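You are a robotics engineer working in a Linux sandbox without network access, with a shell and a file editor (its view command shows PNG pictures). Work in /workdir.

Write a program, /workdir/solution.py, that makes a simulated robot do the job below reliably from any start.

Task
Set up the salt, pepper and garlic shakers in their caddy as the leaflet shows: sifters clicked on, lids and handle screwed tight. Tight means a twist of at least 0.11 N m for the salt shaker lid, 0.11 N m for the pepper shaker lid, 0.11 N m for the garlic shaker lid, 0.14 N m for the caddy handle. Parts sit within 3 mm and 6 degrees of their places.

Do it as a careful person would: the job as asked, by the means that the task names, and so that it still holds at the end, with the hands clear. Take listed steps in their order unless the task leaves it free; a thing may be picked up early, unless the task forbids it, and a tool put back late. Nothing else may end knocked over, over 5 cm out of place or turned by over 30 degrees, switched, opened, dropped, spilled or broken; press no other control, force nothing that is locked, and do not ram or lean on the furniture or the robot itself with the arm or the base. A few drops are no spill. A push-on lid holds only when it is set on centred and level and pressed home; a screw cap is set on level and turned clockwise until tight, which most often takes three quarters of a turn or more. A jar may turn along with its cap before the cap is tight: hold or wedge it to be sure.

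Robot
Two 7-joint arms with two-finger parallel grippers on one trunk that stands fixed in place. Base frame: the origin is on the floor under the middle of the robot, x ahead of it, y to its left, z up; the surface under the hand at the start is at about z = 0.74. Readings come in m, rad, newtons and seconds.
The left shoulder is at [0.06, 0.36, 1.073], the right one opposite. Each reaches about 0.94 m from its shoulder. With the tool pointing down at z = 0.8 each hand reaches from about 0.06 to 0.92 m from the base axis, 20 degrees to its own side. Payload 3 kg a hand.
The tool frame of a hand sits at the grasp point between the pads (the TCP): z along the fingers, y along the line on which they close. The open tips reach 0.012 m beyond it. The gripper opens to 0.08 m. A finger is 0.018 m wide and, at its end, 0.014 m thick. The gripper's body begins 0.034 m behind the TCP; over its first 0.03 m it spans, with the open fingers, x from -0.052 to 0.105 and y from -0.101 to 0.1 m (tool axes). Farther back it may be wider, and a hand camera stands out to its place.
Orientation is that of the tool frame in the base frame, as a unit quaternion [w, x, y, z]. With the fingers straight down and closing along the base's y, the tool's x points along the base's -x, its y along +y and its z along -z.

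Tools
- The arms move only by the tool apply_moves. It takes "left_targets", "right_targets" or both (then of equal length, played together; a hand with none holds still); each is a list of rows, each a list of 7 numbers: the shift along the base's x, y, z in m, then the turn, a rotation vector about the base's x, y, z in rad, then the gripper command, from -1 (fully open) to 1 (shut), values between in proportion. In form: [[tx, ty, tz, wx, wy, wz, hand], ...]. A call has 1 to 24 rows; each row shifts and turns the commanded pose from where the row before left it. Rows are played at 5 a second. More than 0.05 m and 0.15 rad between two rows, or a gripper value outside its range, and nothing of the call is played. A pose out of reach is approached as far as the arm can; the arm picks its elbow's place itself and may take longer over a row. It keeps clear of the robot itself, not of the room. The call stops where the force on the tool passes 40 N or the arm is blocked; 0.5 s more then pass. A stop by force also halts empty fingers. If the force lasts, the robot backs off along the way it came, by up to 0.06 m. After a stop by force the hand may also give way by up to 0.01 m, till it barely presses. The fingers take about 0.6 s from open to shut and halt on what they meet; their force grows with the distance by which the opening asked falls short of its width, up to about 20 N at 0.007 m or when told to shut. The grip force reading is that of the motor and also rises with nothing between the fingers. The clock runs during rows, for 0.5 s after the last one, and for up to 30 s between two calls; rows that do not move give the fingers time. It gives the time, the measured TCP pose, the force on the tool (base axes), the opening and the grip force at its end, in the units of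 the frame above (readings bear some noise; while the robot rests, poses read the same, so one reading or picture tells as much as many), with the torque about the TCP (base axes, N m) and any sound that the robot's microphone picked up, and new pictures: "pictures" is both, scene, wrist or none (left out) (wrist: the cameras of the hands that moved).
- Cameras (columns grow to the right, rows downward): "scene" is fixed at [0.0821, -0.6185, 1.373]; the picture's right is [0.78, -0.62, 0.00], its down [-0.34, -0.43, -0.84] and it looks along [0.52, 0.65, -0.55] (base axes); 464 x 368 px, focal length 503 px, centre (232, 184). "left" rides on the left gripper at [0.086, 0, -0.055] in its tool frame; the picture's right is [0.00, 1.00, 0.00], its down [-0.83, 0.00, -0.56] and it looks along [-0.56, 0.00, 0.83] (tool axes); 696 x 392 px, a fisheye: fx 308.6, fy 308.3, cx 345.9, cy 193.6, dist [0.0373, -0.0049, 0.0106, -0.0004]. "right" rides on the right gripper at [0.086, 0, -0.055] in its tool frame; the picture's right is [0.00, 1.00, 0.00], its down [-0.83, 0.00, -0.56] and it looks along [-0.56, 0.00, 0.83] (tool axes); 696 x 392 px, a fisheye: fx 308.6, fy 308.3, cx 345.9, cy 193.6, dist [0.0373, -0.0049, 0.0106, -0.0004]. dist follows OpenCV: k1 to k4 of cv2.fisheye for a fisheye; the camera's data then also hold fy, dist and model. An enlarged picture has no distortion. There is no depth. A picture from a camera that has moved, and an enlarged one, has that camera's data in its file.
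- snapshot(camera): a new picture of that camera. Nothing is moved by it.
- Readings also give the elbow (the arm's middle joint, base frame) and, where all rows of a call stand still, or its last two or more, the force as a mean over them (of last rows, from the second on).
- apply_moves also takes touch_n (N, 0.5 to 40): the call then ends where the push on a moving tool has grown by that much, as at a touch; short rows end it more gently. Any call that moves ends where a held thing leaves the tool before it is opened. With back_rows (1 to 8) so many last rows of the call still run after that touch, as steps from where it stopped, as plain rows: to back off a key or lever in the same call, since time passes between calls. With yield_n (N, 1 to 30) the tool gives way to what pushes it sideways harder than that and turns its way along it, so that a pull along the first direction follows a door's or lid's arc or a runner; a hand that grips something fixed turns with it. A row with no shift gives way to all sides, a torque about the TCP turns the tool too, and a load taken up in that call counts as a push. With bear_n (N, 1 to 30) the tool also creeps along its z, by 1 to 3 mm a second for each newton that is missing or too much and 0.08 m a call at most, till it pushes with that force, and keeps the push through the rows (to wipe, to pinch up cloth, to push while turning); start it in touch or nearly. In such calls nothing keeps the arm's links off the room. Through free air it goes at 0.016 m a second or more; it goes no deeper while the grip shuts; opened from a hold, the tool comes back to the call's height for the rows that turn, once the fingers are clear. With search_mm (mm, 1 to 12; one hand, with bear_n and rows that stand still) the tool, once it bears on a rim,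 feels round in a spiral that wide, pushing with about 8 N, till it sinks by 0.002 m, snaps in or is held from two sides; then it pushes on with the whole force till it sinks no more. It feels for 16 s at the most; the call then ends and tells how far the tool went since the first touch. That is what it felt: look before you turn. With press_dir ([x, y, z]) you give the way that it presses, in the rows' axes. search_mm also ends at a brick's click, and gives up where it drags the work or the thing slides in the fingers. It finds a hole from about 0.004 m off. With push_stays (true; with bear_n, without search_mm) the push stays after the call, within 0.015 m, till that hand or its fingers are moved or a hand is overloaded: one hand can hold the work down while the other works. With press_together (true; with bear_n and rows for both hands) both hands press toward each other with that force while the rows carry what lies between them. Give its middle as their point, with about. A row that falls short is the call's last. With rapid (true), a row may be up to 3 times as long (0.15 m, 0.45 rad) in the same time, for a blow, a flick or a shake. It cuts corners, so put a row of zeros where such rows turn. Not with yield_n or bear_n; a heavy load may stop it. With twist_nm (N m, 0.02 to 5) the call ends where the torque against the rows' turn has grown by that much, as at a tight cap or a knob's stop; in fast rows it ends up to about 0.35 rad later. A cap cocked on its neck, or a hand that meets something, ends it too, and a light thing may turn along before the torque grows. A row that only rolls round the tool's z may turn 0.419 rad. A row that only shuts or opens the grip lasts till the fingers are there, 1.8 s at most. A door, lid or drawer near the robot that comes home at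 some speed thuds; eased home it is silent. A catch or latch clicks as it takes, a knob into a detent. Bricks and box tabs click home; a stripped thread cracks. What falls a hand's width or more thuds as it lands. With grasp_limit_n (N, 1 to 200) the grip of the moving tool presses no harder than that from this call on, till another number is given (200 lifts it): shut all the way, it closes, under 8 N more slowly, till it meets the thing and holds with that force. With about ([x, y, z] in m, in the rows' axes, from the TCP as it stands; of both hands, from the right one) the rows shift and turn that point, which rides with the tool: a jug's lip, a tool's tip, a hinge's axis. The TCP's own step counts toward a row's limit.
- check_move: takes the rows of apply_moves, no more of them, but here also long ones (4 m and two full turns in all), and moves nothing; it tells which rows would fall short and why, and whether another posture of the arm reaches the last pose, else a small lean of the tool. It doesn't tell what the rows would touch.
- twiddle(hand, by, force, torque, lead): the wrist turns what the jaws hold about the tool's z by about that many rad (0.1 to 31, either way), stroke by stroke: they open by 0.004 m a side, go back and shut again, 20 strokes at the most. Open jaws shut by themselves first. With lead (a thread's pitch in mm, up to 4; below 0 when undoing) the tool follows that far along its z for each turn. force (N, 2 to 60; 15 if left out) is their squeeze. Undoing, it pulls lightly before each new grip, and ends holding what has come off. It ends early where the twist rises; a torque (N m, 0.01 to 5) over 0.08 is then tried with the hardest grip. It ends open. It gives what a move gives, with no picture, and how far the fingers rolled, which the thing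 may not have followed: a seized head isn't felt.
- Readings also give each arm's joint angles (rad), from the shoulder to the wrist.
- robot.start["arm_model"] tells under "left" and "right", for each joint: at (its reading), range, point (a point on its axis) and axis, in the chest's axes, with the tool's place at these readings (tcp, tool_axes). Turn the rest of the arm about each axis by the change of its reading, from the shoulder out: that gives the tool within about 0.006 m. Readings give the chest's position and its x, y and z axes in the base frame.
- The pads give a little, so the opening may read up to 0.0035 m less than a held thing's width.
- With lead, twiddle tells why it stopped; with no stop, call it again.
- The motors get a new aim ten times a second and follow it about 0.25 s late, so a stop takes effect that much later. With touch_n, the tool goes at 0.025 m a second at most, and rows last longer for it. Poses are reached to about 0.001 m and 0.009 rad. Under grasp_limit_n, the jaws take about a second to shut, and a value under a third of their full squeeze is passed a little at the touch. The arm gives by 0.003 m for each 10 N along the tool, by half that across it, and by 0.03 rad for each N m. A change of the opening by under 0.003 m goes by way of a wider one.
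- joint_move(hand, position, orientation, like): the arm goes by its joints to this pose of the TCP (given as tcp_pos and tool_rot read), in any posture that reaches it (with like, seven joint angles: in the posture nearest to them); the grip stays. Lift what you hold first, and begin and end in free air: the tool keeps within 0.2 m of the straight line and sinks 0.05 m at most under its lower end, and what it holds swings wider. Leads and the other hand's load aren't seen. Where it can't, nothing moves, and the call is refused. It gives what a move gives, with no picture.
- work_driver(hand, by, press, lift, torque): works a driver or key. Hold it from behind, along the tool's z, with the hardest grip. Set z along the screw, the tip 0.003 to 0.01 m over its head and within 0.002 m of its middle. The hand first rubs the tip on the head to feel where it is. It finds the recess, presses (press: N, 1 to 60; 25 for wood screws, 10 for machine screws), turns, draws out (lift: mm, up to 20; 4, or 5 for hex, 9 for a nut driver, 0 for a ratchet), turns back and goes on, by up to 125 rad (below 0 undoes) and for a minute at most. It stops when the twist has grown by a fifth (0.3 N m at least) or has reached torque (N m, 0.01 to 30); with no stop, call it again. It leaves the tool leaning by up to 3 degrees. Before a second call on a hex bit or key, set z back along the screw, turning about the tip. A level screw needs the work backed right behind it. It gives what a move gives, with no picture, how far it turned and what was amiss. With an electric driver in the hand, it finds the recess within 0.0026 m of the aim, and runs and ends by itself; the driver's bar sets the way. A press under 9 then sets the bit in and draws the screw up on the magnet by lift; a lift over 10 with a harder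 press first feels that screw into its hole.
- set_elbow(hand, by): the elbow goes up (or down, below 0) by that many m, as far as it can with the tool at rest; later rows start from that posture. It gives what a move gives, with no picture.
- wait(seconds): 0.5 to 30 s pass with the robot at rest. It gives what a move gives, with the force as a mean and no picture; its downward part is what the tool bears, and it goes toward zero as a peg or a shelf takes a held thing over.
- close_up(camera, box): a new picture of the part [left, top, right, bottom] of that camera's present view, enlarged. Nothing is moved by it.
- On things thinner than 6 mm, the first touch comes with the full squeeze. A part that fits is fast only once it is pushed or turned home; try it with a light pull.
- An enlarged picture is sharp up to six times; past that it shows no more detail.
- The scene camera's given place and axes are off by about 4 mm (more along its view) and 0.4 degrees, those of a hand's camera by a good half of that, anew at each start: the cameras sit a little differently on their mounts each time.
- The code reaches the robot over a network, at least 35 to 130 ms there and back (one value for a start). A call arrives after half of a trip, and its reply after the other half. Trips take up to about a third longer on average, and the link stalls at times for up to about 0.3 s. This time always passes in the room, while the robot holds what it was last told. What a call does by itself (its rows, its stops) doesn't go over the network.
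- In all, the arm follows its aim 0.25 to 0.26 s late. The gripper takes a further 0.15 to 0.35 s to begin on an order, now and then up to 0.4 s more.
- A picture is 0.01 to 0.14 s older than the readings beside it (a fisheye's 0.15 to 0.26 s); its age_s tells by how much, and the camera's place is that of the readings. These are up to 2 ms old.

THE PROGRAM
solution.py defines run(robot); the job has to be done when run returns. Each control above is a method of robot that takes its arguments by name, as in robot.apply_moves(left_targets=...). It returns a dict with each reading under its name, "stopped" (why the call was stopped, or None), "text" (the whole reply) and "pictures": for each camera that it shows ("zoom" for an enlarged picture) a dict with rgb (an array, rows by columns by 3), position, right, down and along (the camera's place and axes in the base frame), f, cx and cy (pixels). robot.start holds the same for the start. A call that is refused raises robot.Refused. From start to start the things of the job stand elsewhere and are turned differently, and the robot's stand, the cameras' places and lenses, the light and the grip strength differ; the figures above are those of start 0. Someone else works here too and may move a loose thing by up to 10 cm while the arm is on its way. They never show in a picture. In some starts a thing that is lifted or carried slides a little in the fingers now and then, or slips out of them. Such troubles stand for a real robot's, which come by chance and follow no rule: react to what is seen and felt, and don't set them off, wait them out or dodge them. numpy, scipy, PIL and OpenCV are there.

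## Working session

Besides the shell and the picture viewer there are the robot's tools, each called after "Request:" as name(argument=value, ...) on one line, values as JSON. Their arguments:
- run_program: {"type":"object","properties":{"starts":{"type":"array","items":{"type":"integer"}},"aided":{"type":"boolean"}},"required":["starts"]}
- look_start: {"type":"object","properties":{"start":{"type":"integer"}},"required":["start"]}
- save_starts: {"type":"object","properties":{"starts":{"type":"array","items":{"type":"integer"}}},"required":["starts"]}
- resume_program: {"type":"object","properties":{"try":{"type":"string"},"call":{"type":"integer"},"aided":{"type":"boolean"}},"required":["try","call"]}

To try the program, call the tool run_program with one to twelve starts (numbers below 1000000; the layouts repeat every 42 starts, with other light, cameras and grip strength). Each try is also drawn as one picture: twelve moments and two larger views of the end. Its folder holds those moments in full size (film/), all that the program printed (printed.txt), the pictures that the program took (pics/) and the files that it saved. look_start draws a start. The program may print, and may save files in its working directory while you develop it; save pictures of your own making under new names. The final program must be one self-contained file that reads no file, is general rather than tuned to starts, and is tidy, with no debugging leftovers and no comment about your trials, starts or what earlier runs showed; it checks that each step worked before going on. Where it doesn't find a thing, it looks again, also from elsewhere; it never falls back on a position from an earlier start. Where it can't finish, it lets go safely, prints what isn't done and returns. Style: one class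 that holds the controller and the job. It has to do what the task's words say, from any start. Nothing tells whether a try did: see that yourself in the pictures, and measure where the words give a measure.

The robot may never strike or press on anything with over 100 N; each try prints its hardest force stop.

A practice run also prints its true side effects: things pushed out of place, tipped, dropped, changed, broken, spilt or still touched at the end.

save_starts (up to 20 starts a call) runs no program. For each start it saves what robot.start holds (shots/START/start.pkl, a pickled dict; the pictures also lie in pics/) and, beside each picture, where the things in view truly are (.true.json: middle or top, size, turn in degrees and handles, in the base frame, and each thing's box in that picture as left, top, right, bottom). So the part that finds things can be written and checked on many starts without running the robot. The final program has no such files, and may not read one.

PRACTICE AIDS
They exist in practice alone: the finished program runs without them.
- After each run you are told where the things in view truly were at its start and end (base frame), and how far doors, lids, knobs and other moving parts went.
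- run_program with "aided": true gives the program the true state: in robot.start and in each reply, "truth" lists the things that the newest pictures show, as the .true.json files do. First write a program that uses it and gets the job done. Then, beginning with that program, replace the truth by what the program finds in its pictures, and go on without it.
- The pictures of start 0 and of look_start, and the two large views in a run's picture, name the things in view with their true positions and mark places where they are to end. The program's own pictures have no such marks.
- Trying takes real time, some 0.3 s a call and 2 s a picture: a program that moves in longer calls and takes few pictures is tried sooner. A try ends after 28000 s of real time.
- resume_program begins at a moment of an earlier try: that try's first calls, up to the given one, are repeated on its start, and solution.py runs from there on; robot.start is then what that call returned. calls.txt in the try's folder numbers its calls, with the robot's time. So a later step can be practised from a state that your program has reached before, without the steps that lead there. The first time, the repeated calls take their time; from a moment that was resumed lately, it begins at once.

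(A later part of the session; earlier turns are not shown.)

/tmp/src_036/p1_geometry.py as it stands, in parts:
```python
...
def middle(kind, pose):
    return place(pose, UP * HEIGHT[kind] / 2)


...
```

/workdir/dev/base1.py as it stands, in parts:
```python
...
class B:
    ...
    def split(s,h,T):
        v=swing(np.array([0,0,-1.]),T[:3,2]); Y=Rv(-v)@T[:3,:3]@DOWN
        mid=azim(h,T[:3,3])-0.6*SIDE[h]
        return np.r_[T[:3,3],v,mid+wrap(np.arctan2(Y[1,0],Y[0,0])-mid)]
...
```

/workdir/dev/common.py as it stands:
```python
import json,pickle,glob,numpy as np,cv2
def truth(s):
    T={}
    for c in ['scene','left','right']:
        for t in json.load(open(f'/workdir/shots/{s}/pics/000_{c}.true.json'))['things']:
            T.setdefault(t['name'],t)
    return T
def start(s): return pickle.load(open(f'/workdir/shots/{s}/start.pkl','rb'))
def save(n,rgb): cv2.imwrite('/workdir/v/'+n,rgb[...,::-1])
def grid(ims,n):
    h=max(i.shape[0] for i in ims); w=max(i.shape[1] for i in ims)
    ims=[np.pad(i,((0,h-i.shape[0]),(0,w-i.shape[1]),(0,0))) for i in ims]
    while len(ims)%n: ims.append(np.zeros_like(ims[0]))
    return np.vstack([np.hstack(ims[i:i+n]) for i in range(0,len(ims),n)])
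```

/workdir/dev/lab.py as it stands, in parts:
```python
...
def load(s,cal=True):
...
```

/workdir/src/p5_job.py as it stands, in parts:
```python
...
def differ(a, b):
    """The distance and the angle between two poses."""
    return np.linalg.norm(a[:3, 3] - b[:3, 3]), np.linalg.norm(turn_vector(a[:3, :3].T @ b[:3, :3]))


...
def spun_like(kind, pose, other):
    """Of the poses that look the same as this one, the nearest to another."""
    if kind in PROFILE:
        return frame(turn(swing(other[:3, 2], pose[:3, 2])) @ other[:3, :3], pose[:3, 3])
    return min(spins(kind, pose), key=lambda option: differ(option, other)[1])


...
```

Request:
run_program(starts=[227,228,229,230,231,232,233,234,235,236,237,238])

```text
start 227: the program ran to its end; ended at 773 s after 279 calls; force stops 0; side effects: none; picture: runs/038_start227/film.png
truly, at the start (base frame, m): iron caddy middle [0.683, 0.031, 0.762], turned -90.0 degrees; salt shaker middle [0.557, 0.092, 0.786], turned -171.0 degrees; pepper shaker middle [0.824, 0.022, 0.786], turned 159.0 degrees; garlic shaker middle [0.773, 0.263, 0.795], turned -96.0 degrees; salt sifter middle [0.69, -0.277, 0.754], turned -74.0 degrees; salt shaker lid middle [0.694, -0.203, 0.762], turned -19.0 degrees; pepper sifter middle [0.547, 0.003, 0.745], turned 18.0 degrees; pepper shaker lid middle [0.546, -0.151, 0.753], turned -63.0 degrees; garlic sifter middle [0.63, -0.203, 0.754], turned -76.0 degrees; garlic shaker lid middle [0.886, -0.263, 0.753], turned 41.0 degrees; caddy handle middle [0.797, -0.055, 0.801], turned 137.0 degrees; shaker lid board middle [0.72, -0.197, 0.759], turned -90.0 degrees; shaker jar board middle [0.724, 0.232, 0.759], turned -90.0 degrees; orange t-shirt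 middle [0.826, -0.433, 0.772], its own corners (two of the hem, then the upper outer ends) [[0.819, -0.354, 0.741], [0.828, -0.426, 0.741], [0.726, -0.481, 0.741], [0.901, -0.378, 0.741]], the middle of its top edge [0.802, -0.517, 0.745], 20% lying open; teal towel middle [0.784, 0.453, 0.765], its own corners [[0.908, 0.428, 0.744], [0.811, 0.462, 0.741], [0.658, 0.502, 0.741], [0.808, 0.528, 0.741]], 19% lying open
truly, at the end (base frame, m): iron caddy middle [0.684, 0.03, 0.762], turned -90.0 degrees; salt shaker middle [0.675, 0.103, 0.797], turned 179.0 degrees; pepper shaker middle [0.675, 0.031, 0.797], turned 179.0 degrees; garlic shaker middle [0.676, -0.041, 0.797], turned 179.0 degrees; salt shaker lid middle [0.675, 0.103, 0.836], turned 159.0 degrees; pepper sifter middle [0.675, 0.031, 0.84], turned 103.0 degrees; pepper shaker lid middle [0.675, 0.031, 0.836], turned -157.0 degrees; garlic shaker lid middle [0.676, -0.041, 0.836], turned 134.0 degrees; caddy handle middle [0.735, 0.03, 0.832], turned 137.0 degrees
The shakers are in the caddy, the sifters are on, and the lids and the handle are tight.

start 228: the program ran to its end; ended at 727 s after 258 calls; force stops 0; side effects: none; picture: runs/038_start228/film.png
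truly, at the start (base frame, m): iron caddy middle [0.624, 0.14, 0.762], turned -90.0 degrees; salt shaker middle [0.669, 0.369, 0.795], turned -72.0 degrees; pepper shaker middle [0.782, 0.134, 0.786], turned -6.0 degrees; garlic shaker middle [0.757, 0.238, 0.79], turned -141.0 degrees; salt sifter middle [0.412, -0.069, 0.745], turned -137.0 degrees; salt shaker lid middle [0.785, 0.064, 0.753], turned -120.0 degrees; pepper sifter middle [0.862, -0.143, 0.745], turned 5.0 degrees; pepper shaker lid middle [0.506, 0.065, 0.753], turned -48.0 degrees; garlic sifter middle [0.642, -0.082, 0.754], turned -112.0 degrees; garlic shaker lid middle [0.478, 0.17, 0.753], turned -79.0 degrees; caddy handle middle [0.636, -0.171, 0.81], turned 38.0 degrees; orange t-shirt middle [0.776, -0.333, 0.772], its own corners (two of the hem, then the upper outer ends) [[0.769, -0.254, 0.741], [0.778, -0.326, 0.741], [0.676, -0.381, 0.741], [0.851, -0.278, 0.741]], the middle of its top edge [0.752, -0.417, 0.745], 20% lying open; shaker jar board middle [0.653, 0.331, 0.759], turned -88.0 degrees; shaker lid board middle [0.67, -0.097, 0.759], turned -90.0 degrees
truly, at the end (base frame, m): iron caddy middle [0.624, 0.139, 0.762], turned -90.0 degrees; salt shaker middle [0.614, 0.212, 0.797], turned -90.0 degrees; pepper shaker middle [0.615, 0.14, 0.797], turned -91.0 degrees; garlic shaker middle [0.615, 0.067, 0.797], turned -89.0 degrees; salt shaker lid middle [0.614, 0.212, 0.836], turned -44.0 degrees; pepper shaker lid middle [0.615, 0.14, 0.836], turned 30.0 degrees; garlic shaker lid middle [0.615, 0.067, 0.836], turned 43.0 degrees; caddy handle middle [0.675, 0.139, 0.832], turned 42.0 degrees; shaker jar board middle [0.653, 0.331, 0.759], turned -88.0 degrees
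The shakers are in the caddy, the sifters are on, and the lids and the handle are tight.

start 229: the program ran to its end; ended at 841 s after 306 calls; force stops 0; side effects: none; picture: runs/038_start229/film.png
truly, at the start (base frame, m): iron caddy middle [0.64, 0.129, 0.762], turned 179.0 degrees; salt shaker middle [0.754, 0.383, 0.79], turned -65.0 degrees; pepper shaker middle [0.638, 0.42, 0.763], turned 21.0 degrees; garlic shaker middle [0.668, 0.265, 0.795], turned -43.0 degrees; salt sifter middle [0.799, 0.182, 0.745], turned -76.0 degrees; salt shaker lid middle [0.517, -0.114, 0.753], turned 76.0 degrees; pepper sifter middle [0.523, -0.024, 0.745], turned -26.0 degrees; pepper shaker lid middle [0.476, 0.108, 0.753], turned 72.0 degrees; garlic sifter middle [0.794, -0.012, 0.745], turned -64.0 degrees; garlic shaker lid middle [0.64, -0.232, 0.762], turned 5.0 degrees; caddy handle middle [0.729, 0.02, 0.801], turned 72.0 degrees; shaker jar board middle [0.67, 0.29, 0.759], turned -90.0 degrees; shaker lid board middle [0.68, -0.16, 0.759], turned -94.0 degrees; teal towel middle [0.734, 0.503, 0.765], its own corners [[0.858, 0.478, 0.744], [0.761, 0.512, 0.741], [0.608, 0.552, 0.741], [0.758, 0.578, 0.741]], 19% lying open; orange t-shirt middle [0.776, -0.383, 0.772], its own corners (two of the hem, then the upper outer ends) [[0.769, -0.304, 0.741], [0.778, -0.376, 0.741], [0.676, -0.431, 0.741], [0.851, -0.328, 0.741]], the middle of its top edge [0.752, -0.467, 0.745], 20% lying open
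truly, at the end (base frame, m): iron caddy middle [0.639, 0.129, 0.762], turned 179.0 degrees; salt shaker middle [0.712, 0.136, 0.797], turned 88.0 degrees; pepper shaker middle [0.64, 0.138, 0.797], turned -91.0 degrees; garlic shaker middle [0.567, 0.139, 0.797], turned 0.0 degrees; salt shaker lid middle [0.712, 0.136, 0.836], turned -107.0 degrees; pepper shaker lid middle [0.64, 0.138, 0.836], turned -108.0 degrees; garlic shaker lid middle [0.567, 0.139, 0.836], turned -166.0 degrees; caddy handle middle [0.638, 0.078, 0.832], turned 80.0 degrees
Setback: the fingers met something beside the salt sifter.
The shakers are in the caddy, the sifters are on, and the lids and the handle are tight.

start 230: the program ran to its end; ended at 790 s after 290 calls; force stops 0; side effects: none; picture: runs/038_start230/film.png
truly, at the start (base frame, m): iron caddy middle [0.626, -0.004, 0.762], turned -93.0 degrees; salt shaker middle [0.789, 0.083, 0.786], turned 143.0 degrees; pepper shaker middle [0.658, 0.323, 0.763], turned -107.0 degrees; garlic shaker middle [0.653, 0.178, 0.795], turned 19.0 degrees; salt sifter middle [0.809, 0.014, 0.745], turned -72.0 degrees; salt shaker lid middle [0.635, -0.245, 0.762], turned -30.0 degrees; pepper sifter middle [0.512, -0.005, 0.745], turned -159.0 degrees; pepper shaker lid middle [0.587, -0.346, 0.762], turned -33.0 degrees; garlic sifter middle [0.661, -0.344, 0.754], turned -163.0 degrees; garlic shaker lid middle [0.742, -0.005, 0.753], turned 175.0 degrees; caddy handle middle [0.509, -0.203, 0.801], turned 23.0 degrees; shaker jar board middle [0.67, 0.19, 0.759], turned -90.0 degrees; shaker lid board middle [0.67, -0.247, 0.759], turned -90.0 degrees; teal towel middle [0.734, 0.403, 0.765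], its own corners [[0.858, 0.378, 0.744], [0.761, 0.412, 0.741], [0.608, 0.452, 0.741], [0.758, 0.478, 0.741]], 19% lying open; orange t-shirt middle [0.776, -0.483, 0.772], its own corners (two of the hem, then the upper outer ends) [[0.769, -0.404, 0.741], [0.778, -0.476, 0.741], [0.676, -0.531, 0.741], [0.851, -0.428, 0.741]], the middle of its top edge [0.752, -0.567, 0.745], 20% lying open
truly, at the end (base frame, m): iron caddy middle [0.626, -0.004, 0.762], turned -93.0 degrees; salt shaker middle [0.622, 0.069, 0.797], turned 87.0 degrees; pepper shaker middle [0.617, -0.003, 0.797], turned 178.0 degrees; garlic shaker middle [0.613, -0.076, 0.797], turned -2.0 degrees; salt sifter middle [0.622, 0.069, 0.84], turned -135.0 degrees; salt shaker lid middle [0.622, 0.069, 0.836], turned 171.0 degrees; pepper sifter middle [0.617, -0.003, 0.84], turned 100.0 degrees; pepper shaker lid middle [0.617, -0.003, 0.836], turned 129.0 degrees; garlic sifter middle [0.613, -0.076, 0.84], turned -91.0 degrees; garlic shaker lid middle [0.613, -0.076, 0.836], turned -79.0 degrees; caddy handle middle [0.677, -0.006, 0.832], turned 40.0 degrees
The shakers are in the caddy, the sifters are on, and the lids and the handle are tight.

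start 231: the program ran to its end; ended at 711 s after 248 calls; force stops 0; side effects: none; picture: runs/038_start231/film.png
truly, at the start (base frame, m): iron caddy middle [0.549, 0.055, 0.762], turned 11.0 degrees; salt shaker middle [0.754, 0.054, 0.786], turned 162.0 degrees; pepper shaker middle [0.589, 0.26, 0.795], turned 5.0 degrees; garlic shaker middle [0.771, 0.131, 0.786], turned -147.0 degrees; salt sifter middle [0.564, -0.215, 0.754], turned -73.0 degrees; salt shaker lid middle [0.769, -0.277, 0.762], turned -4.0 degrees; pepper sifter middle [0.737, -0.135, 0.754], turned 84.0 degrees; pepper shaker lid middle [0.518, -0.148, 0.758], turned -96.0 degrees; garlic sifter middle [0.623, -0.124, 0.754], turned 28.0 degrees; garlic shaker lid middle [0.761, -0.203, 0.762], turned 44.0 degrees; caddy handle middle [0.629, -0.262, 0.81], turned -32.0 degrees; shaker jar board middle [0.655, 0.247, 0.759], turned -92.0 degrees; shaker lid board middle [0.67, -0.197, 0.759], turned -90.0 degrees; seasoning leaflet middle [0.934, 0.034, 0.873], turned -93.0 degrees; orange t-shirt middle [0.776, -0.433, 0.772], its own corners (two of the hem, then the upper outer ends) [[0.769, -0.354, 0.741], [0.778, -0.426, 0.741], [0.676, -0.482, 0.741], [0.851, -0.378, 0.741]], the middle of its top edge [0.751, -0.517, 0.745], 20% lying open; teal towel middle [0.735, 0.452, 0.765], its own corners [[0.858, 0.428, 0.744], [0.762, 0.462, 0.741], [0.608, 0.502, 0.741], [0.758, 0.528, 0.741]], 19% lying open
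truly, at the end (base frame, m): iron caddy middle [0.549, 0.056, 0.762], turned 11.0 degrees; salt shaker middle [0.479, 0.034, 0.797], turned -168.0 degrees; pepper shaker middle [0.551, 0.047, 0.797], turned 10.0 degrees; garlic shaker middle [0.621, 0.06, 0.797], turned -170.0 degrees; salt sifter middle [0.479, 0.034, 0.84], turned -71.0 degrees; salt shaker lid middle [0.479, 0.034, 0.836], turned 178.0 degrees; pepper sifter middle [0.551, 0.047, 0.84], turned 106.0 degrees; pepper shaker lid middle [0.551, 0.047, 0.836], turned 96.0 degrees; garlic sifter middle [0.621, 0.06, 0.84], turned 105.0 degrees; garlic shaker lid middle [0.621, 0.06, 0.836], turned -135.0 degrees; caddy handle middle [0.54, 0.106, 0.832], turned -32.0 degrees
The shakers are in the caddy, the sifters are on, and the lids and the handle are tight.

start 232: the program ran to its end; ended at 526 s after 141 calls; force stops 0; side effects: none; picture: runs/038_start232/film.png
truly, at the start (base frame, m): iron caddy middle [0.68, 0.09, 0.762], turned -94.0 degrees; salt shaker middle [0.781, 0.305, 0.795], turned 128.0 degrees; pepper shaker middle [0.814, 0.156, 0.763], turned 5.0 degrees; garlic shaker middle [0.543, 0.179, 0.786], turned 174.0 degrees; salt sifter middle [0.556, -0.04, 0.745], turned -54.0 degrees; salt shaker lid middle [0.578, -0.216, 0.761], turned -175.0 degrees; pepper sifter middle [0.622, -0.158, 0.754], turned 98.0 degrees; pepper shaker lid middle [0.774, 0.102, 0.753], turned 5.0 degrees; garlic sifter middle [0.818, 0.009, 0.745], turned -125.0 degrees; garlic shaker lid middle [0.746, -0.184, 0.762], turned -122.0 degrees; caddy handle middle [0.748, -0.302, 0.801], turned -154.0 degrees; shaker jar board middle [0.726, 0.288, 0.759], turned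 -90.0 degrees; shaker lid board middle [0.72, -0.147, 0.759], turned -90.0 degrees; teal towel middle [0.784, 0.503, 0.765], its own corners [[0.908, 0.478, 0.744], [0.811, 0.512, 0.741], [0.658, 0.552, 0.741], [0.808, 0.578, 0.741]], 19% lying open; orange t-shirt middle [0.826, -0.383, 0.772], its own corners (two of the hem, then the upper outer ends) [[0.819, -0.304, 0.741], [0.828, -0.376, 0.741], [0.726, -0.431, 0.741], [0.901, -0.328, 0.741]], the middle of its top edge [0.802, -0.467, 0.745], 20% lying open
truly, at the end (base frame, m): iron caddy middle [0.68, 0.09, 0.762], turned -94.0 degrees; salt shaker middle [0.677, 0.162, 0.797], turned 85.0 degrees; pepper shaker middle [0.84, 0.128, 0.763], turned 3.0 degrees; garlic shaker middle [0.543, 0.179, 0.786], turned 174.0 degrees; salt sifter middle [0.556, -0.04, 0.745], turned -54.0 degrees; salt shaker lid middle [0.578, -0.216, 0.761], turned -175.0 degrees; pepper sifter middle [0.622, -0.158, 0.754], turned 98.0 degrees; pepper shaker lid middle [0.774, 0.102, 0.753], turned 5.0 degrees; garlic sifter middle [0.818, 0.009, 0.745], turned -125.0 degrees; garlic shaker lid middle [0.746, -0.184, 0.762], turned -122.0 degrees; caddy handle middle [0.748, -0.302, 0.801], turned -154.0 degrees
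Setback: the pepper shaker is not where it was.
Setback: there is no way to grasp the pepper shaker.
Setback: there is no way to grasp the pepper shaker.
Setback: there is no way to grasp the pepper shaker.
Setback: there is no way to grasp the pepper shaker.
Setback: there is no way to grasp the pepper shaker.
Setback: there is no way to grasp the pepper shaker.
Setback: there is no way to grasp the pepper shaker.
Setback: there is no way to grasp the pepper shaker.
Setback: there is no way to grasp the pepper shaker.
Setback: there is no way to grasp the pepper shaker.
Setback: there is no way to grasp the pepper shaker.
Setback: there is no way to grasp the pepper shaker.
Setback: there is no way to grasp the pepper shaker.
Not done: pepper shaker, garlic shaker, salt sifter, pepper sifter, garlic sifter, salt shaker lid, pepper shaker lid, garlic shaker lid, caddy handle.

start 233: the program ran to its end; ended at 683 s after 248 calls; force stops 0; side effects: none; picture: runs/038_start233/film.png
truly, at the start (base frame, m): iron caddy middle [0.669, 0.131, 0.762], turned 90.0 degrees; salt shaker middle [0.702, 0.438, 0.79], turned 23.0 degrees; pepper shaker middle [0.798, 0.116, 0.786], turned 68.0 degrees; garlic shaker middle [0.483, 0.202, 0.786], turned 8.0 degrees; salt sifter middle [0.778, -0.144, 0.754], turned 96.0 degrees; salt shaker lid middle [0.5, 0.048, 0.753], turned 164.0 degrees; pepper sifter middle [0.745, -0.033, 0.754], turned 49.0 degrees; pepper shaker lid middle [0.69, -0.143, 0.762], turned 28.0 degrees; garlic sifter middle [0.517, 0.126, 0.745], turned 10.0 degrees; garlic shaker lid middle [0.611, -0.101, 0.762], turned -155.0 degrees; caddy handle middle [0.507, -0.067, 0.801], turned -145.0 degrees; shaker lid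 board middle [0.681, -0.103, 0.759], turned -87.0 degrees; orange t-shirt middle [0.776, -0.333, 0.772], its own corners (two of the hem, then the upper outer ends) [[0.769, -0.254, 0.741], [0.778, -0.326, 0.741], [0.676, -0.382, 0.741], [0.851, -0.278, 0.741]], the middle of its top edge [0.751, -0.417, 0.745], 20% lying open; shaker jar board middle [0.682, 0.343, 0.759], turned -101.0 degrees; teal towel middle [0.735, 0.552, 0.765], its own corners [[0.858, 0.528, 0.744], [0.762, 0.562, 0.741], [0.608, 0.602, 0.741], [0.758, 0.628, 0.741]], 19% lying open
truly, at the end (base frame, m): iron caddy middle [0.669, 0.13, 0.762], turned 90.0 degrees; salt shaker middle [0.678, 0.058, 0.797], turned -92.0 degrees; pepper shaker middle [0.678, 0.13, 0.797], turned -2.0 degrees; garlic shaker middle [0.678, 0.203, 0.797], turned 0.0 degrees; salt shaker lid middle [0.678, 0.058, 0.836], turned -22.0 degrees; pepper shaker lid middle [0.678, 0.13, 0.836], turned 166.0 degrees; garlic shaker lid middle [0.678, 0.203, 0.836], turned 25.0 degrees; caddy handle middle [0.618, 0.131, 0.832], turned -146.0 degrees
The shakers are in the caddy, the sifters are on, and the lids and the handle are tight.

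start 234: the program ran to its end; ended at 728 s after 256 calls; force stops 0; side effects: none; picture: runs/038_start234/film.png
truly, at the start (base frame, m): iron caddy middle [0.63, 0.025, 0.762], turned -90.0 degrees; salt shaker middle [0.473, 0.08, 0.786], turned 48.0 degrees; pepper shaker middle [0.774, 0.097, 0.786], turned -156.0 degrees; garlic shaker middle [0.725, 0.337, 0.786], turned -59.0 degrees; salt sifter middle [0.505, -0.04, 0.745], turned 101.0 degrees; salt shaker lid middle [0.623, -0.282, 0.762], turned 1.0 degrees; pepper sifter middle [0.739, -0.008, 0.745], turned -99.0 degrees; pepper shaker lid middle [0.758, -0.094, 0.759], turned 134.0 degrees; garlic sifter middle [0.567, -0.127, 0.754], turned 8.0 degrees; garlic shaker lid middle [0.556, -0.275, 0.762], turned -15.0 degrees; caddy handle middle [0.759, -0.223, 0.81], turned 25.0 degrees; shaker jar board middle [0.67, 0.24, 0.759], turned -90.0 degrees; shaker lid board middle [0.672, -0.205, 0.759], turned -92.0 degrees
truly, at the end (base frame, m): iron caddy middle [0.63, 0.025, 0.762], turned -90.0 degrees; salt shaker middle [0.62, 0.098, 0.797], turned -1.0 degrees; pepper shaker middle [0.621, 0.025, 0.797], turned 92.0 degrees; garlic shaker middle [0.621, -0.047, 0.797], turned -90.0 degrees; salt sifter middle [0.62, 0.098, 0.84], turned 20.0 degrees; salt shaker lid middle [0.62, 0.098, 0.836], turned -110.0 degrees; pepper sifter middle [0.621, 0.025, 0.84], turned -17.0 degrees; pepper shaker lid middle [0.621, 0.025, 0.836], turned 32.0 degrees; garlic sifter middle [0.621, -0.047, 0.84], turned 14.0 degrees; garlic shaker lid middle [0.621, -0.047, 0.836], turned -87.0 degrees; caddy handle middle [0.681, 0.025, 0.832], turned 27.0 degrees
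Setback: the salt shaker lid is not where it was.
The shakers are in the caddy, the sifters are on, and the lids and the handle are tight.

start 235: the program ran to its end; ended at 811 s after 287 calls; force stops 0; side effects: none; picture: runs/038_start235/film.png
truly, at the start (base frame, m): iron caddy middle [0.63, 0.025, 0.762], turned -90.0 degrees; salt shaker middle [0.661, 0.288, 0.795], turned 10.0 degrees; pepper shaker middle [0.488, 0.09, 0.786], turned 2.0 degrees; garlic shaker middle [0.575, 0.187, 0.795], turned 160.0 degrees; salt sifter middle [0.834, -0.231, 0.745], turned -109.0 degrees; salt shaker lid middle [0.601, -0.314, 0.758], turned 165.0 degrees; pepper sifter middle [0.508, -0.111, 0.745], turned -164.0 degrees; pepper shaker lid middle [0.795, 0.017, 0.753], turned -67.0 degrees; garlic sifter middle [0.711, -0.192, 0.754], turned -49.0 degrees; garlic shaker lid middle [0.596, -0.209, 0.762], turned 150.0 degrees; caddy handle middle [0.456, -0.19, 0.754], turned -95.0 degrees; shaker lid board middle [0.67, -0.197, 0.759], turned -90.0 degrees; shaker jar board middle [0.651, 0.24, 0.759], turned -95.0 degrees; orange t-shirt middle [0.776, -0.433, 0.772], its own corners (two of the hem, then the upper outer ends) [[0.769, -0.354, 0.741], [0.778, -0.426, 0.741], [0.676, -0.481, 0.741], [0.851, -0.378, 0.741]], the middle of its top edge [0.752, -0.517, 0.745], 20% lying open
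truly, at the end (base frame, m): iron caddy middle [0.63, 0.025, 0.762], turned -90.0 degrees; salt shaker middle [0.621, 0.097, 0.797], turned -89.0 degrees; pepper shaker middle [0.62, 0.025, 0.797], turned -90.0 degrees; garlic shaker middle [0.621, -0.047, 0.797], turned 180.0 degrees; salt sifter middle [0.621, 0.097, 0.84], turned 144.0 degrees; salt shaker lid middle [0.621, 0.097, 0.836], turned -16.0 degrees; pepper sifter middle [0.62, 0.025, 0.84], turned -85.0 degrees; pepper shaker lid middle [0.62, 0.025, 0.836], turned -179.0 degrees; garlic sifter middle [0.621, -0.047, 0.84], turned -57.0 degrees; garlic shaker lid middle [0.621, -0.047, 0.836], turned -32.0 degrees; caddy handle middle [0.681, 0.025, 0.832], turned 154.0 degrees
The shakers are in the caddy, the sifters are on, and the lids and the handle are tight.

start 236: the program ran to its end; ended at 746 s after 242 calls; force stops 0; side effects: none; picture: runs/038_start236/film.png
truly, at the start (base frame, m): iron caddy middle [0.641, -0.058, 0.762], turned -97.0 degrees; salt shaker middle [0.568, 0.141, 0.795], turned 165.0 degrees; pepper shaker middle [0.739, 0.222, 0.792], turned 138.0 degrees; garlic shaker middle [0.5, -0.065, 0.786], turned 83.0 degrees; salt sifter middle [0.802, -0.154, 0.745], turned 151.0 degrees; salt shaker lid middle [0.54, -0.315, 0.762], turned -152.0 degrees; pepper sifter middle [0.809, -0.061, 0.745], turned -170.0 degrees; pepper shaker lid middle [0.718, -0.321, 0.762], turned -112.0 degrees; garlic sifter middle [0.613, -0.32, 0.754], turned -157.0 degrees; garlic shaker lid middle [0.788, 0.007, 0.753], turned 46.0 degrees; caddy handle middle [0.639, -0.388, 0.81], turned 44.0 degrees; shaker jar board middle [0.669, 0.143, 0.759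], turned -91.0 degrees; shaker lid board middle [0.673, -0.306, 0.759], turned -93.0 degrees; teal towel middle [0.734, 0.353, 0.765], its own corners [[0.858, 0.328, 0.744], [0.761, 0.362, 0.741], [0.608, 0.402, 0.741], [0.758, 0.428, 0.741]], 19% lying open; orange t-shirt middle [0.776, -0.533, 0.772], its own corners (two of the hem, then the upper outer ends) [[0.769, -0.454, 0.741], [0.779, -0.526, 0.741], [0.676, -0.581, 0.741], [0.851, -0.478, 0.741]], the middle of its top edge [0.752, -0.617, 0.745], 20% lying open
truly, at the end (base frame, m): iron caddy middle [0.641, -0.058, 0.762], turned -97.0 degrees; salt shaker middle [0.641, 0.014, 0.797], turned 173.0 degrees; pepper shaker middle [0.632, -0.057, 0.797], turned 83.0 degrees; garlic shaker middle [0.623, -0.129, 0.797], turned -6.0 degrees; salt sifter middle [0.641, 0.014, 0.84], turned -134.0 degrees; salt shaker lid middle [0.641, 0.014, 0.836], turned 25.0 degrees; pepper sifter middle [0.632, -0.057, 0.84], turned -81.0 degrees; pepper shaker lid middle [0.632, -0.057, 0.836], turned 72.0 degrees; garlic shaker lid middle [0.623, -0.129, 0.836], turned 100.0 degrees; caddy handle middle [0.692, -0.064, 0.832], turned 50.0 degrees
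The shakers are in the caddy, the sifters are on, and the lids and the handle are tight.

start 237: the program ran to its end; ended at 704 s after 242 calls; force stops 0; side effects: none; picture: runs/038_start237/film.png
truly, at the start (base frame, m): iron caddy middle [0.632, 0.076, 0.762], turned 2.0 degrees; salt shaker middle [0.789, 0.126, 0.786], turned -76.0 degrees; pepper shaker middle [0.469, 0.194, 0.786], turned 137.0 degrees; garlic shaker middle [0.813, 0.041, 0.786], turned -89.0 degrees; salt sifter middle [0.743, -0.254, 0.752], turned -15.0 degrees; salt shaker lid middle [0.589, -0.237, 0.76], turned 37.0 degrees; pepper sifter middle [0.645, -0.164, 0.754], turned -85.0 degrees; pepper shaker lid middle [0.73, -0.19, 0.762], turned -169.0 degrees; garlic sifter middle [0.592, -0.116, 0.754], turned 77.0 degrees; garlic shaker lid middle [0.722, -0.058, 0.762], turned -38.0 degrees; caddy handle middle [0.661, -0.082, 0.81], turned -17.0 degrees; shaker jar board middle [0.725, 0.282, 0.759], turned -92.0 degrees; shaker lid board middle [0.72, -0.147, 0.759], turned -90.0 degrees; teal towel middle [0.785, 0.502, 0.765], its own corners [[0.908, 0.478, 0.744], [0.812, 0.512, 0.741], [0.658, 0.552, 0.741], [0.808, 0.578, 0.741]], 19% lying open
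truly, at the end (base frame, m): iron caddy middle [0.632, 0.077, 0.762], turned 2.0 degrees; salt shaker middle [0.561, 0.065, 0.797], turned 93.0 degrees; pepper shaker middle [0.632, 0.067, 0.797], turned -179.0 degrees; garlic shaker middle [0.705, 0.071, 0.797], turned 1.0 degrees; salt sifter middle [0.561, 0.065, 0.84], turned 68.0 degrees; salt shaker lid middle [0.561, 0.065, 0.836], turned 149.0 degrees; pepper sifter middle [0.632, 0.067, 0.84], turned -116.0 degrees; pepper shaker lid middle [0.632, 0.067, 0.836], turned -38.0 degrees; garlic sifter middle [0.705, 0.071, 0.84], turned 78.0 degrees; garlic shaker lid middle [0.705, 0.071, 0.836], turned 118.0 degrees; caddy handle middle [0.63, 0.128, 0.832], turned -15.0 degrees
The shakers are in the caddy, the sifters are on, and the lids and the handle are tight.

start 238: the program ran to its end; ended at 886 s after 304 calls; force stops 0; side effects: none; picture: runs/038_start238/film.png
truly, at the start (base frame, m): iron caddy middle [0.682, 0.019, 0.762], turned -3.0 degrees; salt shaker middle [0.553, 0.194, 0.763], turned 96.0 degrees; pepper shaker middle [0.736, 0.275, 0.795], turned 82.0 degrees; garlic shaker middle [0.846, 0.325, 0.792], turned 49.0 degrees; salt sifter middle [0.876, -0.185, 0.754], turned 90.0 degrees; salt shaker lid middle [0.887, 0.06, 0.753], turned 46.0 degrees; pepper sifter middle [0.605, 0.139, 0.745], turned -163.0 degrees; pepper shaker lid middle [0.606, -0.138, 0.753], turned -41.0 degrees; garlic sifter middle [0.671, -0.131, 0.754], turned -172.0 degrees; garlic shaker lid middle [0.851, -0.276, 0.762], turned 48.0 degrees; caddy handle middle [0.532, -0.232, 0.801], turned 146.0 degrees; shaker jar board middle [0.77, 0.24, 0.759], turned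 -90.0 degrees; shaker lid board middle [0.773, -0.22, 0.759], turned -89.0 degrees
truly, at the end (base frame, m): iron caddy middle [0.683, 0.02, 0.762], turned -3.0 degrees; salt shaker middle [0.611, 0.014, 0.797], turned -93.0 degrees; pepper shaker middle [0.682, 0.011, 0.797], turned 87.0 degrees; garlic shaker middle [0.754, 0.008, 0.797], turned 87.0 degrees; salt sifter middle [0.611, 0.014, 0.84], turned 91.0 degrees; salt shaker lid middle [0.611, 0.014, 0.836], turned -126.0 degrees; pepper sifter middle [0.682, 0.011, 0.84], turned -99.0 degrees; pepper shaker lid middle [0.682, 0.011, 0.836], turned 133.0 degrees; garlic shaker lid middle [0.754, 0.008, 0.836], turned -126.0 degrees; caddy handle middle [0.685, 0.07, 0.832], turned 144.0 degrees
The shakers are in the caddy, the sifters are on, and the lids and the handle are tight.
```

```bash
cd /workdir && md5sum solution.py && ls runs/038_start232/pics | wc -l && ls runs/038_start232/pics | grep png | tr '\n' ' ' | cut -c1-1500; echo; cat dev/t61.py; cat dev/jb.py; ls dev
```

```text
79a42dc67f7f74f14d7dad31060f1e9c  solution.py
136
000_left.png 000_right.png 000_scene.png 002_left.png 003_right.png 006_left.png 007_right.png 009_left.png 010_right.png 016_left.png 017_zoom.png 019_zoom.png 027_left.png 028_zoom.png 029_zoom.png 038_zoom.png 041_left.png 042_zoom.png 044_zoom.png 049_left.png 052_zoom.png 055_left.png 056_right.png 059_left.png 060_right.png 062_left.png 063_right.png 068_left.png 071_zoom.png 074_left.png 075_right.png 077_left.png 078_right.png 081_left.png 082_right.png 087_left.png 090_zoom.png 093_left.png 094_right.png 096_left.png 097_right.png 099_left.png 100_right.png 105_left.png 108_zoom.png 113_left.png 114_right.png 116_left.png 117_right.png 120_left.png 121_right.png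 126_left.png 129_zoom.png 132_left.png 133_right.png 135_left.png 136_right.png 138_left.png 139_right.png 144_left.png 146_zoom.png 150_left.png 151_right.png 153_left.png 154_right.png 156_left.png 157_right.png 162_left.png 

# offline planner over all layouts, with dense clearances
from jb import *
import re
runs={}
for f in sorted(glob.glob('/workdir/runs/0[12]*/log.pkl')):
    r=f.split('/')[-2]
    if r[:3] in('016','019','022','028','015'): runs[int(re.search(r'start(\d+)',r)[1])%42]=r
def dense(j,p,h,T,op,back=(0,.02,.04,.07)):
    things=[(q.name,b) for q in j.parts if q is not p for b in j.blocks_of(q)]+[('rail',b) for b in j.rails]+[('leaf',b) for b in j.leaflet]
    S=solids([b for _,b in things]); pts=np.vstack([skin(b,.004) for b in gripper_blocks(op)])
    g=np.min([gaps(S,np.vstack([place(backed(T,d),pts),forearm_points(h,backed(T,d))])).min(0) for d in back],0)
    return g.min()*1e3,things[g.argmin()][0]
for s in (map(int,sys.argv[1:]) if __name__=='__main__' else []):
    if s not in runs: print('no run',s); continue
    j=job_at(runs[s],13); n=0; t00=time.time(); out=[]
    for p in j.parts: p.mounted=p.fast=False
    for p0 in j.pending():
        for k in range(9):
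            p=p0; n+=1
            pl=j.plan(p); ob=(j.soon_barred() if p.kind=="jar" else None) or (j.in_the_way(p,pl.cost) if pl.cost>14 else None)
            if ob: out.append(f'   aside {ob.name} for {p.name} {pl.cost:.1f}'); p=ob; pl=j.plan(p,True)
            if pl.hand is None: out.append('  NO WAY '+p.name); break
            h,g,route=pl.hand,pl.grasp,pl.route
            Tt=p.pose@g; g1=dense(j,p,h,Tt,j.jaws(p))
            c2,rel=j.best_release(h,p,g,route(p)); g2=dense(j,p,h,rel,j.jaws(p),(0,))
            if min(g1[0],g2[0])<3.5 or pl.cost>20: out.append(f"   {p.name:18s} t{np.degrees(tilt(p.pose)):3.0f} {h:5s} {route.__name__[:5]} c{pl.cost:.1f} h{g[2,3]*1e3:.0f} lam{np.degrees(np.arctan2(-g[2,0],-g[2,2])):4.0f} lean{np.degrees(leaning(Tt)):3.0f} st{stretch(h,Tt):.3f} gap {g1[0]:.1f} {g1[1]} | put {g2[0]:.1f} {g2[1]}")
            p.pose=rel@np.linalg.inv(g)
            if route!=j.seat_goals: p.pose=resting(p.kind,flattened(p.kind,p.pose))
            j.active=h
            if route==j.seat_goals:
                p.mounted=True
                if p.kind!='jar': j.plan_fastening(p,j.seat(p))
                break
        else: out.append('  LOOP '+p0.name)
    print(f'layout {s} {runs[s]} carries {n} {time.time()-t00:.0f}s',*out,sep='\n',flush=True)
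from rl import *
def job_at(run, call, mounted=()):
    L=loadrun(run); C=sorted(L['by']); v=L['by'][min(C,key=lambda c:abs(c-call))]
    r={'left_tool_rot':[0,0,1,0],'right_tool_rot':[0,0,1,0],'left_tcp_pos':[.5,.3,1],'right_tcp_pos':[.5,-.3,1]}
    j=Job(SimpleNamespace(start=r)); j.slabs,j.rails,j.leaflet,j.cloth=L['furniture']
    for p in j.parts: p.pose=v['parts'][p.name]; p.lost=False
    for p in j.parts[1:]:
        j.note_seated(p)
    j.by={p.name:p for p in j.parts}; j.L=L; j.v=v
    return j
base0.py
base1.py
c1.py
common.py
ed.py
he0.npy
held.sh
jb.py
lab.py
m1.py
m2.py
m3.py
m4.py
m5.py
meas.py
pad150.npy
pad432.npy
refine.py
rl.py
show1.py
sum.sh
t1.py
t10.py
t11.py
t12.py
t13.py
t14.py
t15.py
t16.py
t17.py
t18.py
t19.py
t2.py
t20.py
t21.py
t22.py
t23.py
t24.py
t3.py
t30.py
t31.py
t32.py
t33.py
t34.py
t35.py
t36.py
t37.py
t38.py
t39.py
t4.py
t40.py
t41.py
t42.py
t43.py
t44.py
t45.py
t46.py
t47.py
t48.py
t49.py
t5.py
t50.py
t51.py
t52.py
t53.py
t54.py
t6.py
t60.py
t60b.py
t61.py
t62.py
t63.py
t64.py
t65.py
t66.py
t67.py
t68.py
t69.py
t7.py
t70.py
t8.py
t9.py
trace.py
x1.py
x2.py
x3.py
x4.py
x5.py
x6.py
x7.py
```

View /workdir/runs/038_start232/film.png

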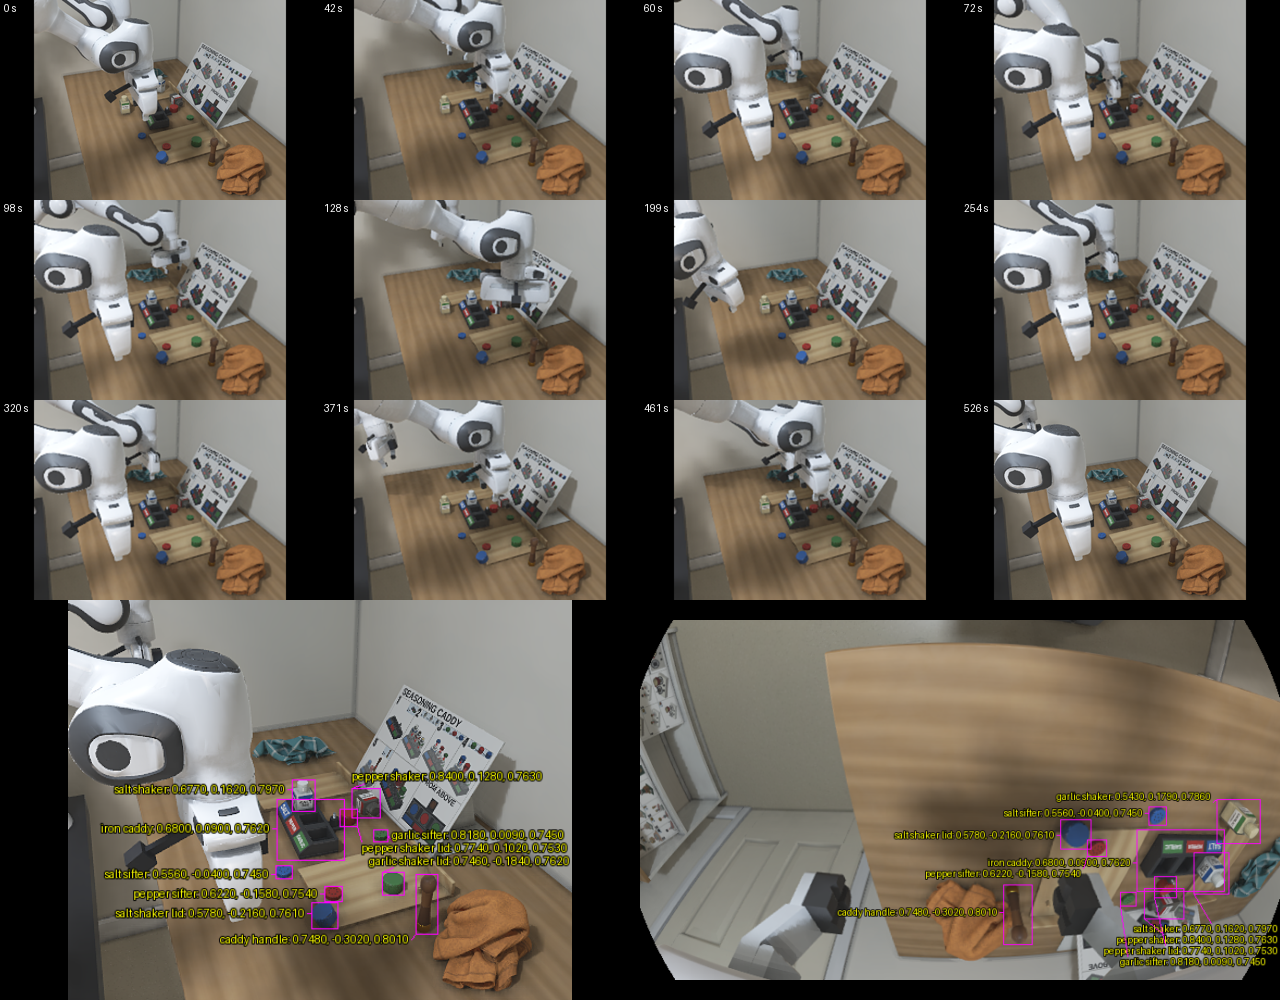

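```bash
cd /workdir && cat dev/rl.py | head -40; ls -d runs/*start22 runs/*start64 runs/*start106 runs/*start148 runs/*start190 2>/dev/null; grep -E "plan |=====|soon|in_the" runs/033_start190/log.txt | cut -c1-170 | head -30
```

```text
from common import *
import os,time,sys
np.set_printoptions(precision=4,suppress=True,linewidth=200)
for f in sorted(glob.glob('/workdir/src/p*.py')): exec(compile(open(f).read(),f,'exec'))
def loadrun(name):
    d='/workdir/runs/'+name; L=pickle.load(open(d+'/log.pkl','rb'))
    F=sorted((x for x in os.listdir(d+'/pics') if x.endswith('png') and not x.startswith('000') and 'scene' not in x),key=lambda x:int(x.split('_')[0]))
    F=F[len(F)-len(L['views']):] if len(F)>len(L['views']) else F
    for v,f in zip(L['views'],F): v['file']=d+'/pics/'+f
    L['by']={}
    for v in L['views']: L['by'].setdefault(v['call'],v)
    return L
def rgb_of(v): return cv2.imread(v['file'])[...,::-1].copy()
def view_of(v):
    return make_view(dict(v['pic'],rgb=rgb_of(v)),v['gains'],v['tcp']@v['mount'],[place(v['tcp'],b) for b in gripper_blocks(v['opening'])[:5]])
def sheet(L,calls,name='a.png',n=3,h=400):
    ims=[]
    for c in calls:
        im=rgb_of(L['by'][c]); im=cv2.resize(im,(im.shape[1]*h//im.shape[0],h),interpolation=cv2.INTER_AREA)
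        cv2.putText(im,str(c),(4,20),0,.6,(255,255,0),2); ims.append(im)
    rows=[np.hstack(ims[i:i+n]) for i in range(0,len(ims),n)]; save(name,grid(rows,1))
def show_fit(view,kind,colour,P,reach=1.5e-3,size=450,pad=1.25,others=NOTHING):
    im=np.clip(255*(np.clip(view.rgb,0,255)/255)**.8,0,255).astype('u1')
    u=project(view,place(P,np.vstack(blocks(kind)))); c=(u.min(0)+u.max(0))/2; r=(u.max(0)-u.min(0)).max()/2*pad; k=size/2/r
    im=cv2.warpAffine(im,np.float32([[k,0,size/2-k*c[0]],[0,k,size/2-k*c[1]]]),(size,size),flags=cv2.INTER_CUBIC)
    pts,N,o,cl,px,ins=find_edges(view,others,P,outline(kind,colour,view,P),reach)
    pt=lambda X: tuple(int(x) for x in np.round(((project(view,X)-c)*k+size/2)*16))
    for p,n,d,w in zip(pts,N,o,cl):
        cv2.circle(im,pt(p),20,(255,255,0) if w>.5 else (255,0,255),-1,cv2.LINE_AA,4)
        if w>.5: cv2.line(im,pt(p),pt(p+n*d*3),(0,0,0),1,cv2.LINE_AA,4)
    return im
runs/019_start106
runs/028_start148
runs/031_start148
runs/033_start190
#9 [10] advance ======== salt shaker
  #9 plan salt shaker c2.1 left seat_goals h65.0 lam-0 lean0 tw0.00 st0.636  
  #9 plan garlic sifter c9.5 left standing_goals h17.0 lam-23 lean23 tw-1.63 st0.704  6.0s
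  #9 plan garlic sifter c9.3 left standing_goals h16.4 lam-15 lean15 tw-2.48 st0.711  5.1s
  #14 plan salt shaker c0.8 left seat_goals h65.0 lam-0 lean0 tw-0.04 st0.637  
#31 [70] advance ======== pepper shaker
  #31 plan pepper shaker c24.3 left lying_goals h27.7 lam98 lean9 tw-0.48 st0.672  1.9s
  #31 plan garlic sifter c8.5 left standing_goals h17.0 lam-23 lean23 tw-1.63 st0.704  4.8s
  #31 plan garlic sifter c8.2 left standing_goals h16.4 lam-15 lean15 tw-2.48 st0.711  4.7s
  #31 plan pepper shaker c24.2 left lying_goals h27.7 lam98 lean9 tw-0.48 st0.672  2.0s
  #31 plan pepper shaker c24.3 left lying_goals h27.7 lam98 lean9 tw-0.48 st0.672  2.0s
  #31 plan pepper shaker c24.3 left lying_goals h27.7 lam98 lean9 tw-0.48 st0.672  2.1s
  #31 in_the_way -> None  6.2s
  #34 plan pepper shaker c21.3 left lying_goals h27.7 lam98 lean9 tw-0.52 st0.673  2.3s
#48 [114] advance ======== pepper shaker
  #48 plan pepper shaker c6.5 left standing_goals h65.0 lam45 lean45 tw0.02 st0.568  2.0s
  #48 plan garlic sifter c7.6 left standing_goals h17.0 lam-23 lean23 tw-2.27 st0.694  4.9s
  #48 plan garlic sifter c8.3 left standing_goals h16.4 lam-15 lean15 tw-2.48 st0.711  5.3s
  #51 plan pepper shaker c6.3 left standing_goals h65.0 lam45 lean43 tw0.03 st0.556  2.1s
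#115 [204] advance ======== pepper shaker
  #119 plan pepper shaker c1.1 left seat_goals h65.0 lam-0 lean0 tw0.36 st0.432  
  #119 plan garlic sifter c7.6 left standing_goals h17.0 lam-23 lean23 tw-2.27 st0.694  4.2s
  #119 plan garlic sifter c8.2 left standing_goals h16.4 lam-15 lean15 tw-2.48 st0.711  4.5s
  #122 plan pepper shaker c0.8 left seat_goals h65.0 lam-0 lean0 tw0.36 st0.432  
#138 [246] advance ======== garlic shaker
  #138 plan garlic shaker c0.8 left seat_goals h65.0 lam-0 lean0 tw-0.52 st0.431  
  #138 plan garlic sifter c7.8 left standing_goals h17.0 lam-23 lean23 tw-2.27 st0.694  4.6s
  #138 plan garlic sifter c8.2 left standing_goals h16.4 lam-15 lean15 tw-2.48 st0.711  4.3s
  #141 plan garlic shaker c0.9 left seat_goals h65.0 lam-0 lean0 tw1.04 st0.432  
  #144 plan garlic shaker c0.9 left seat_goals h65.0 lam-0 lean1 tw1.04 st0.434  
```

View /workdir/runs/038_start232/pics/068_left.png

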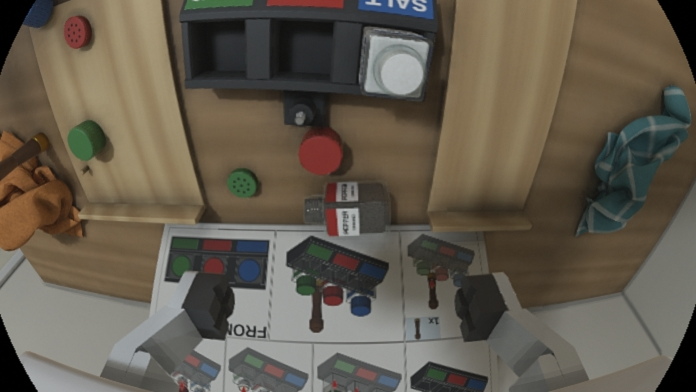

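```bash
cd /workdir && cat > dev/t71.py <<'E'
# jumps of loose parts in the logged tries
from rl import *
for f in sorted(glob.glob('/workdir/runs/03[2356]*/log.pkl')):
    L=pickle.load(open(f,'rb')); txt=open(f[:-3]+'txt').read()
    V=L['views']
    import re
    for m in re.finditer(r'!! #(\d+) \[(\d+)\] \w+: the (?:fingers did not close on the |fingers met something beside the )?(\w+ (?:shaker lid|shaker|sifter|handle))(.*)',txt):
        c,name=int(m[1]),m[3]
        if 'slipped' in m[4]: continue
        kind='lid' if 'lid' in name else 'jar' if 'shaker' in name else name.split()[1]
        a=[v for v in V if v['call']<=c][-1]['parts'][name]
        later=[v['parts'][name] for v in V if v['call']>c]
        b=next((p for p in later if np.linalg.norm(middle(kind,p)-middle(kind,a))>.012),a)
        d=middle(kind,b)-middle(kind,a)
        print(f.split('/')[-2],m[2],name,middle(kind,a),'->',middle(kind,b),'%.0f mm'%(1e3*np.linalg.norm(d[:2])),'turn %.0f'%np.degrees(differ(a,spun_like(kind,b,a))[1]))
E
cd dev && OMP_NUM_THREADS=1 python t71.py
```

```text
032_start168 363 garlic sifter [ 0.439  -0.1573  0.7455] -> [ 0.3861 -0.1209  0.7413] 64 mm turn 3
032_start177 342 pepper shaker lid [ 0.5018 -0.0491  0.7535] -> [0.4856 0.     0.7745] 52 mm turn 31
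032_start179 464 pepper shaker lid [ 0.9261 -0.1831  0.7535] -> [ 0.4789 -0.0988  0.9094] 455 mm turn 0
032_start179 502 pepper shaker lid [ 0.9257 -0.1828  0.7531] -> [ 0.4789 -0.0988  0.9094] 455 mm turn 2
033_start185 497 salt shaker [0.6749 0.1012 0.8007] -> [0.6749 0.1012 0.8007] 0 mm turn 0
033_start186 551 pepper shaker [0.6136 0.1407 0.8006] -> [0.6136 0.1407 0.8006] 0 mm turn 0
033_start188 260 salt sifter [0.8081 0.0145 0.7455] -> [0.7375 0.076  0.7434] 94 mm turn 2
033_start190 191 pepper shaker [ 0.4599 -0.1224  0.9409] -> [0.481  0.0578 0.8252] 181 mm turn 0
033_start191 245 garlic sifter [0.6783 0.2028 0.8989] -> [0.3805 0.0225 0.9002] 348 mm turn 1
033_start191 283 garlic sifter [0.6796 0.2041 0.9008] -> [0.3807 0.0197 0.9001] 351 mm turn 1
033_start191 320 garlic sifter [0.6791 0.2024 0.8997] -> [0.3793 0.0189 0.9015] 352 mm turn 0
033_start191 359 garlic sifter [0.6803 0.2036 0.8995] -> [0.3807 0.0214 0.9008] 351 mm turn 0
033_start191 395 garlic sifter [0.6775 0.2041 0.9028] -> [0.3809 0.0206 0.8981] 349 mm turn 0
033_start191 435 garlic sifter [0.6813 0.203  0.9022] -> [0.3802 0.0205 0.9002] 352 mm turn 0
033_start191 472 garlic sifter [0.6784 0.202  0.8999] -> [0.3792 0.0189 0.9003] 351 mm turn 0
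033_start191 509 garlic sifter [0.6789 0.2037 0.8995] -> [0.3793 0.0191 0.9009] 352 mm turn 0
033_start191 555 garlic sifter [0.682  0.2049 0.8994] -> [0.3795 0.0185 0.9009] 355 mm turn 0
033_start191 592 garlic sifter [0.6789 0.2019 0.9002] -> [0.38   0.0202 0.9013] 350 mm turn 0
033_start191 630 garlic sifter [0.6789 0.2042 0.9015] -> [0.3796 0.0192 0.9001] 352 mm turn 0
033_start191 667 garlic sifter [0.679  0.2046 0.9014] -> [0.3788 0.0211 0.9014] 352 mm turn 0
033_start191 704 garlic sifter [0.678  0.2044 0.9009] -> [0.3809 0.0204 0.8989] 350 mm turn 0
033_start191 740 garlic sifter [0.6789 0.2038 0.902 ] -> [0.3798 0.0219 0.9004] 350 mm turn 0
035_start191 376 pepper shaker lid [ 0.6897 -0.1419  0.7625] -> [ 0.7746 -0.0948  0.7625] 97 mm turn 0
035_start192 46 salt shaker [0.4731 0.0801 0.786 ] -> [0.4373 0.042  0.786 ] 52 mm turn 1
035_start193 237 pepper sifter [ 0.5076 -0.1109  0.7455] -> [ 0.4284 -0.0812  0.7455] 85 mm turn 0
035_start196 530 pepper shaker lid [ 0.6056 -0.138   0.7535] -> [ 0.5226 -0.0868  0.7461] 97 mm turn 3
035_start199 159 salt sifter [ 0.6255 -0.2757  0.7545] -> [ 0.5684 -0.2484  0.7545] 63 mm turn 0
035_start200 362 salt shaker lid [ 0.6162 -0.1068  0.7625] -> [ 0.6234 -0.1884  0.7625] 82 mm turn 0
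036_start204 246 salt sifter [ 0.6082 -0.1986  0.7455] -> [ 0.6171 -0.1383  0.7455] 61 mm turn 0
036_start206 184 salt sifter [ 0.7554 -0.0638  0.7545] -> [ 0.8042 -0.1053  0.7502] 64 mm turn 1
036_start210 218 garlic shaker [ 0.3812 -0.0589  0.7635] -> [ 0.4425 -0.0282  0.7639] 69 mm turn 12
```

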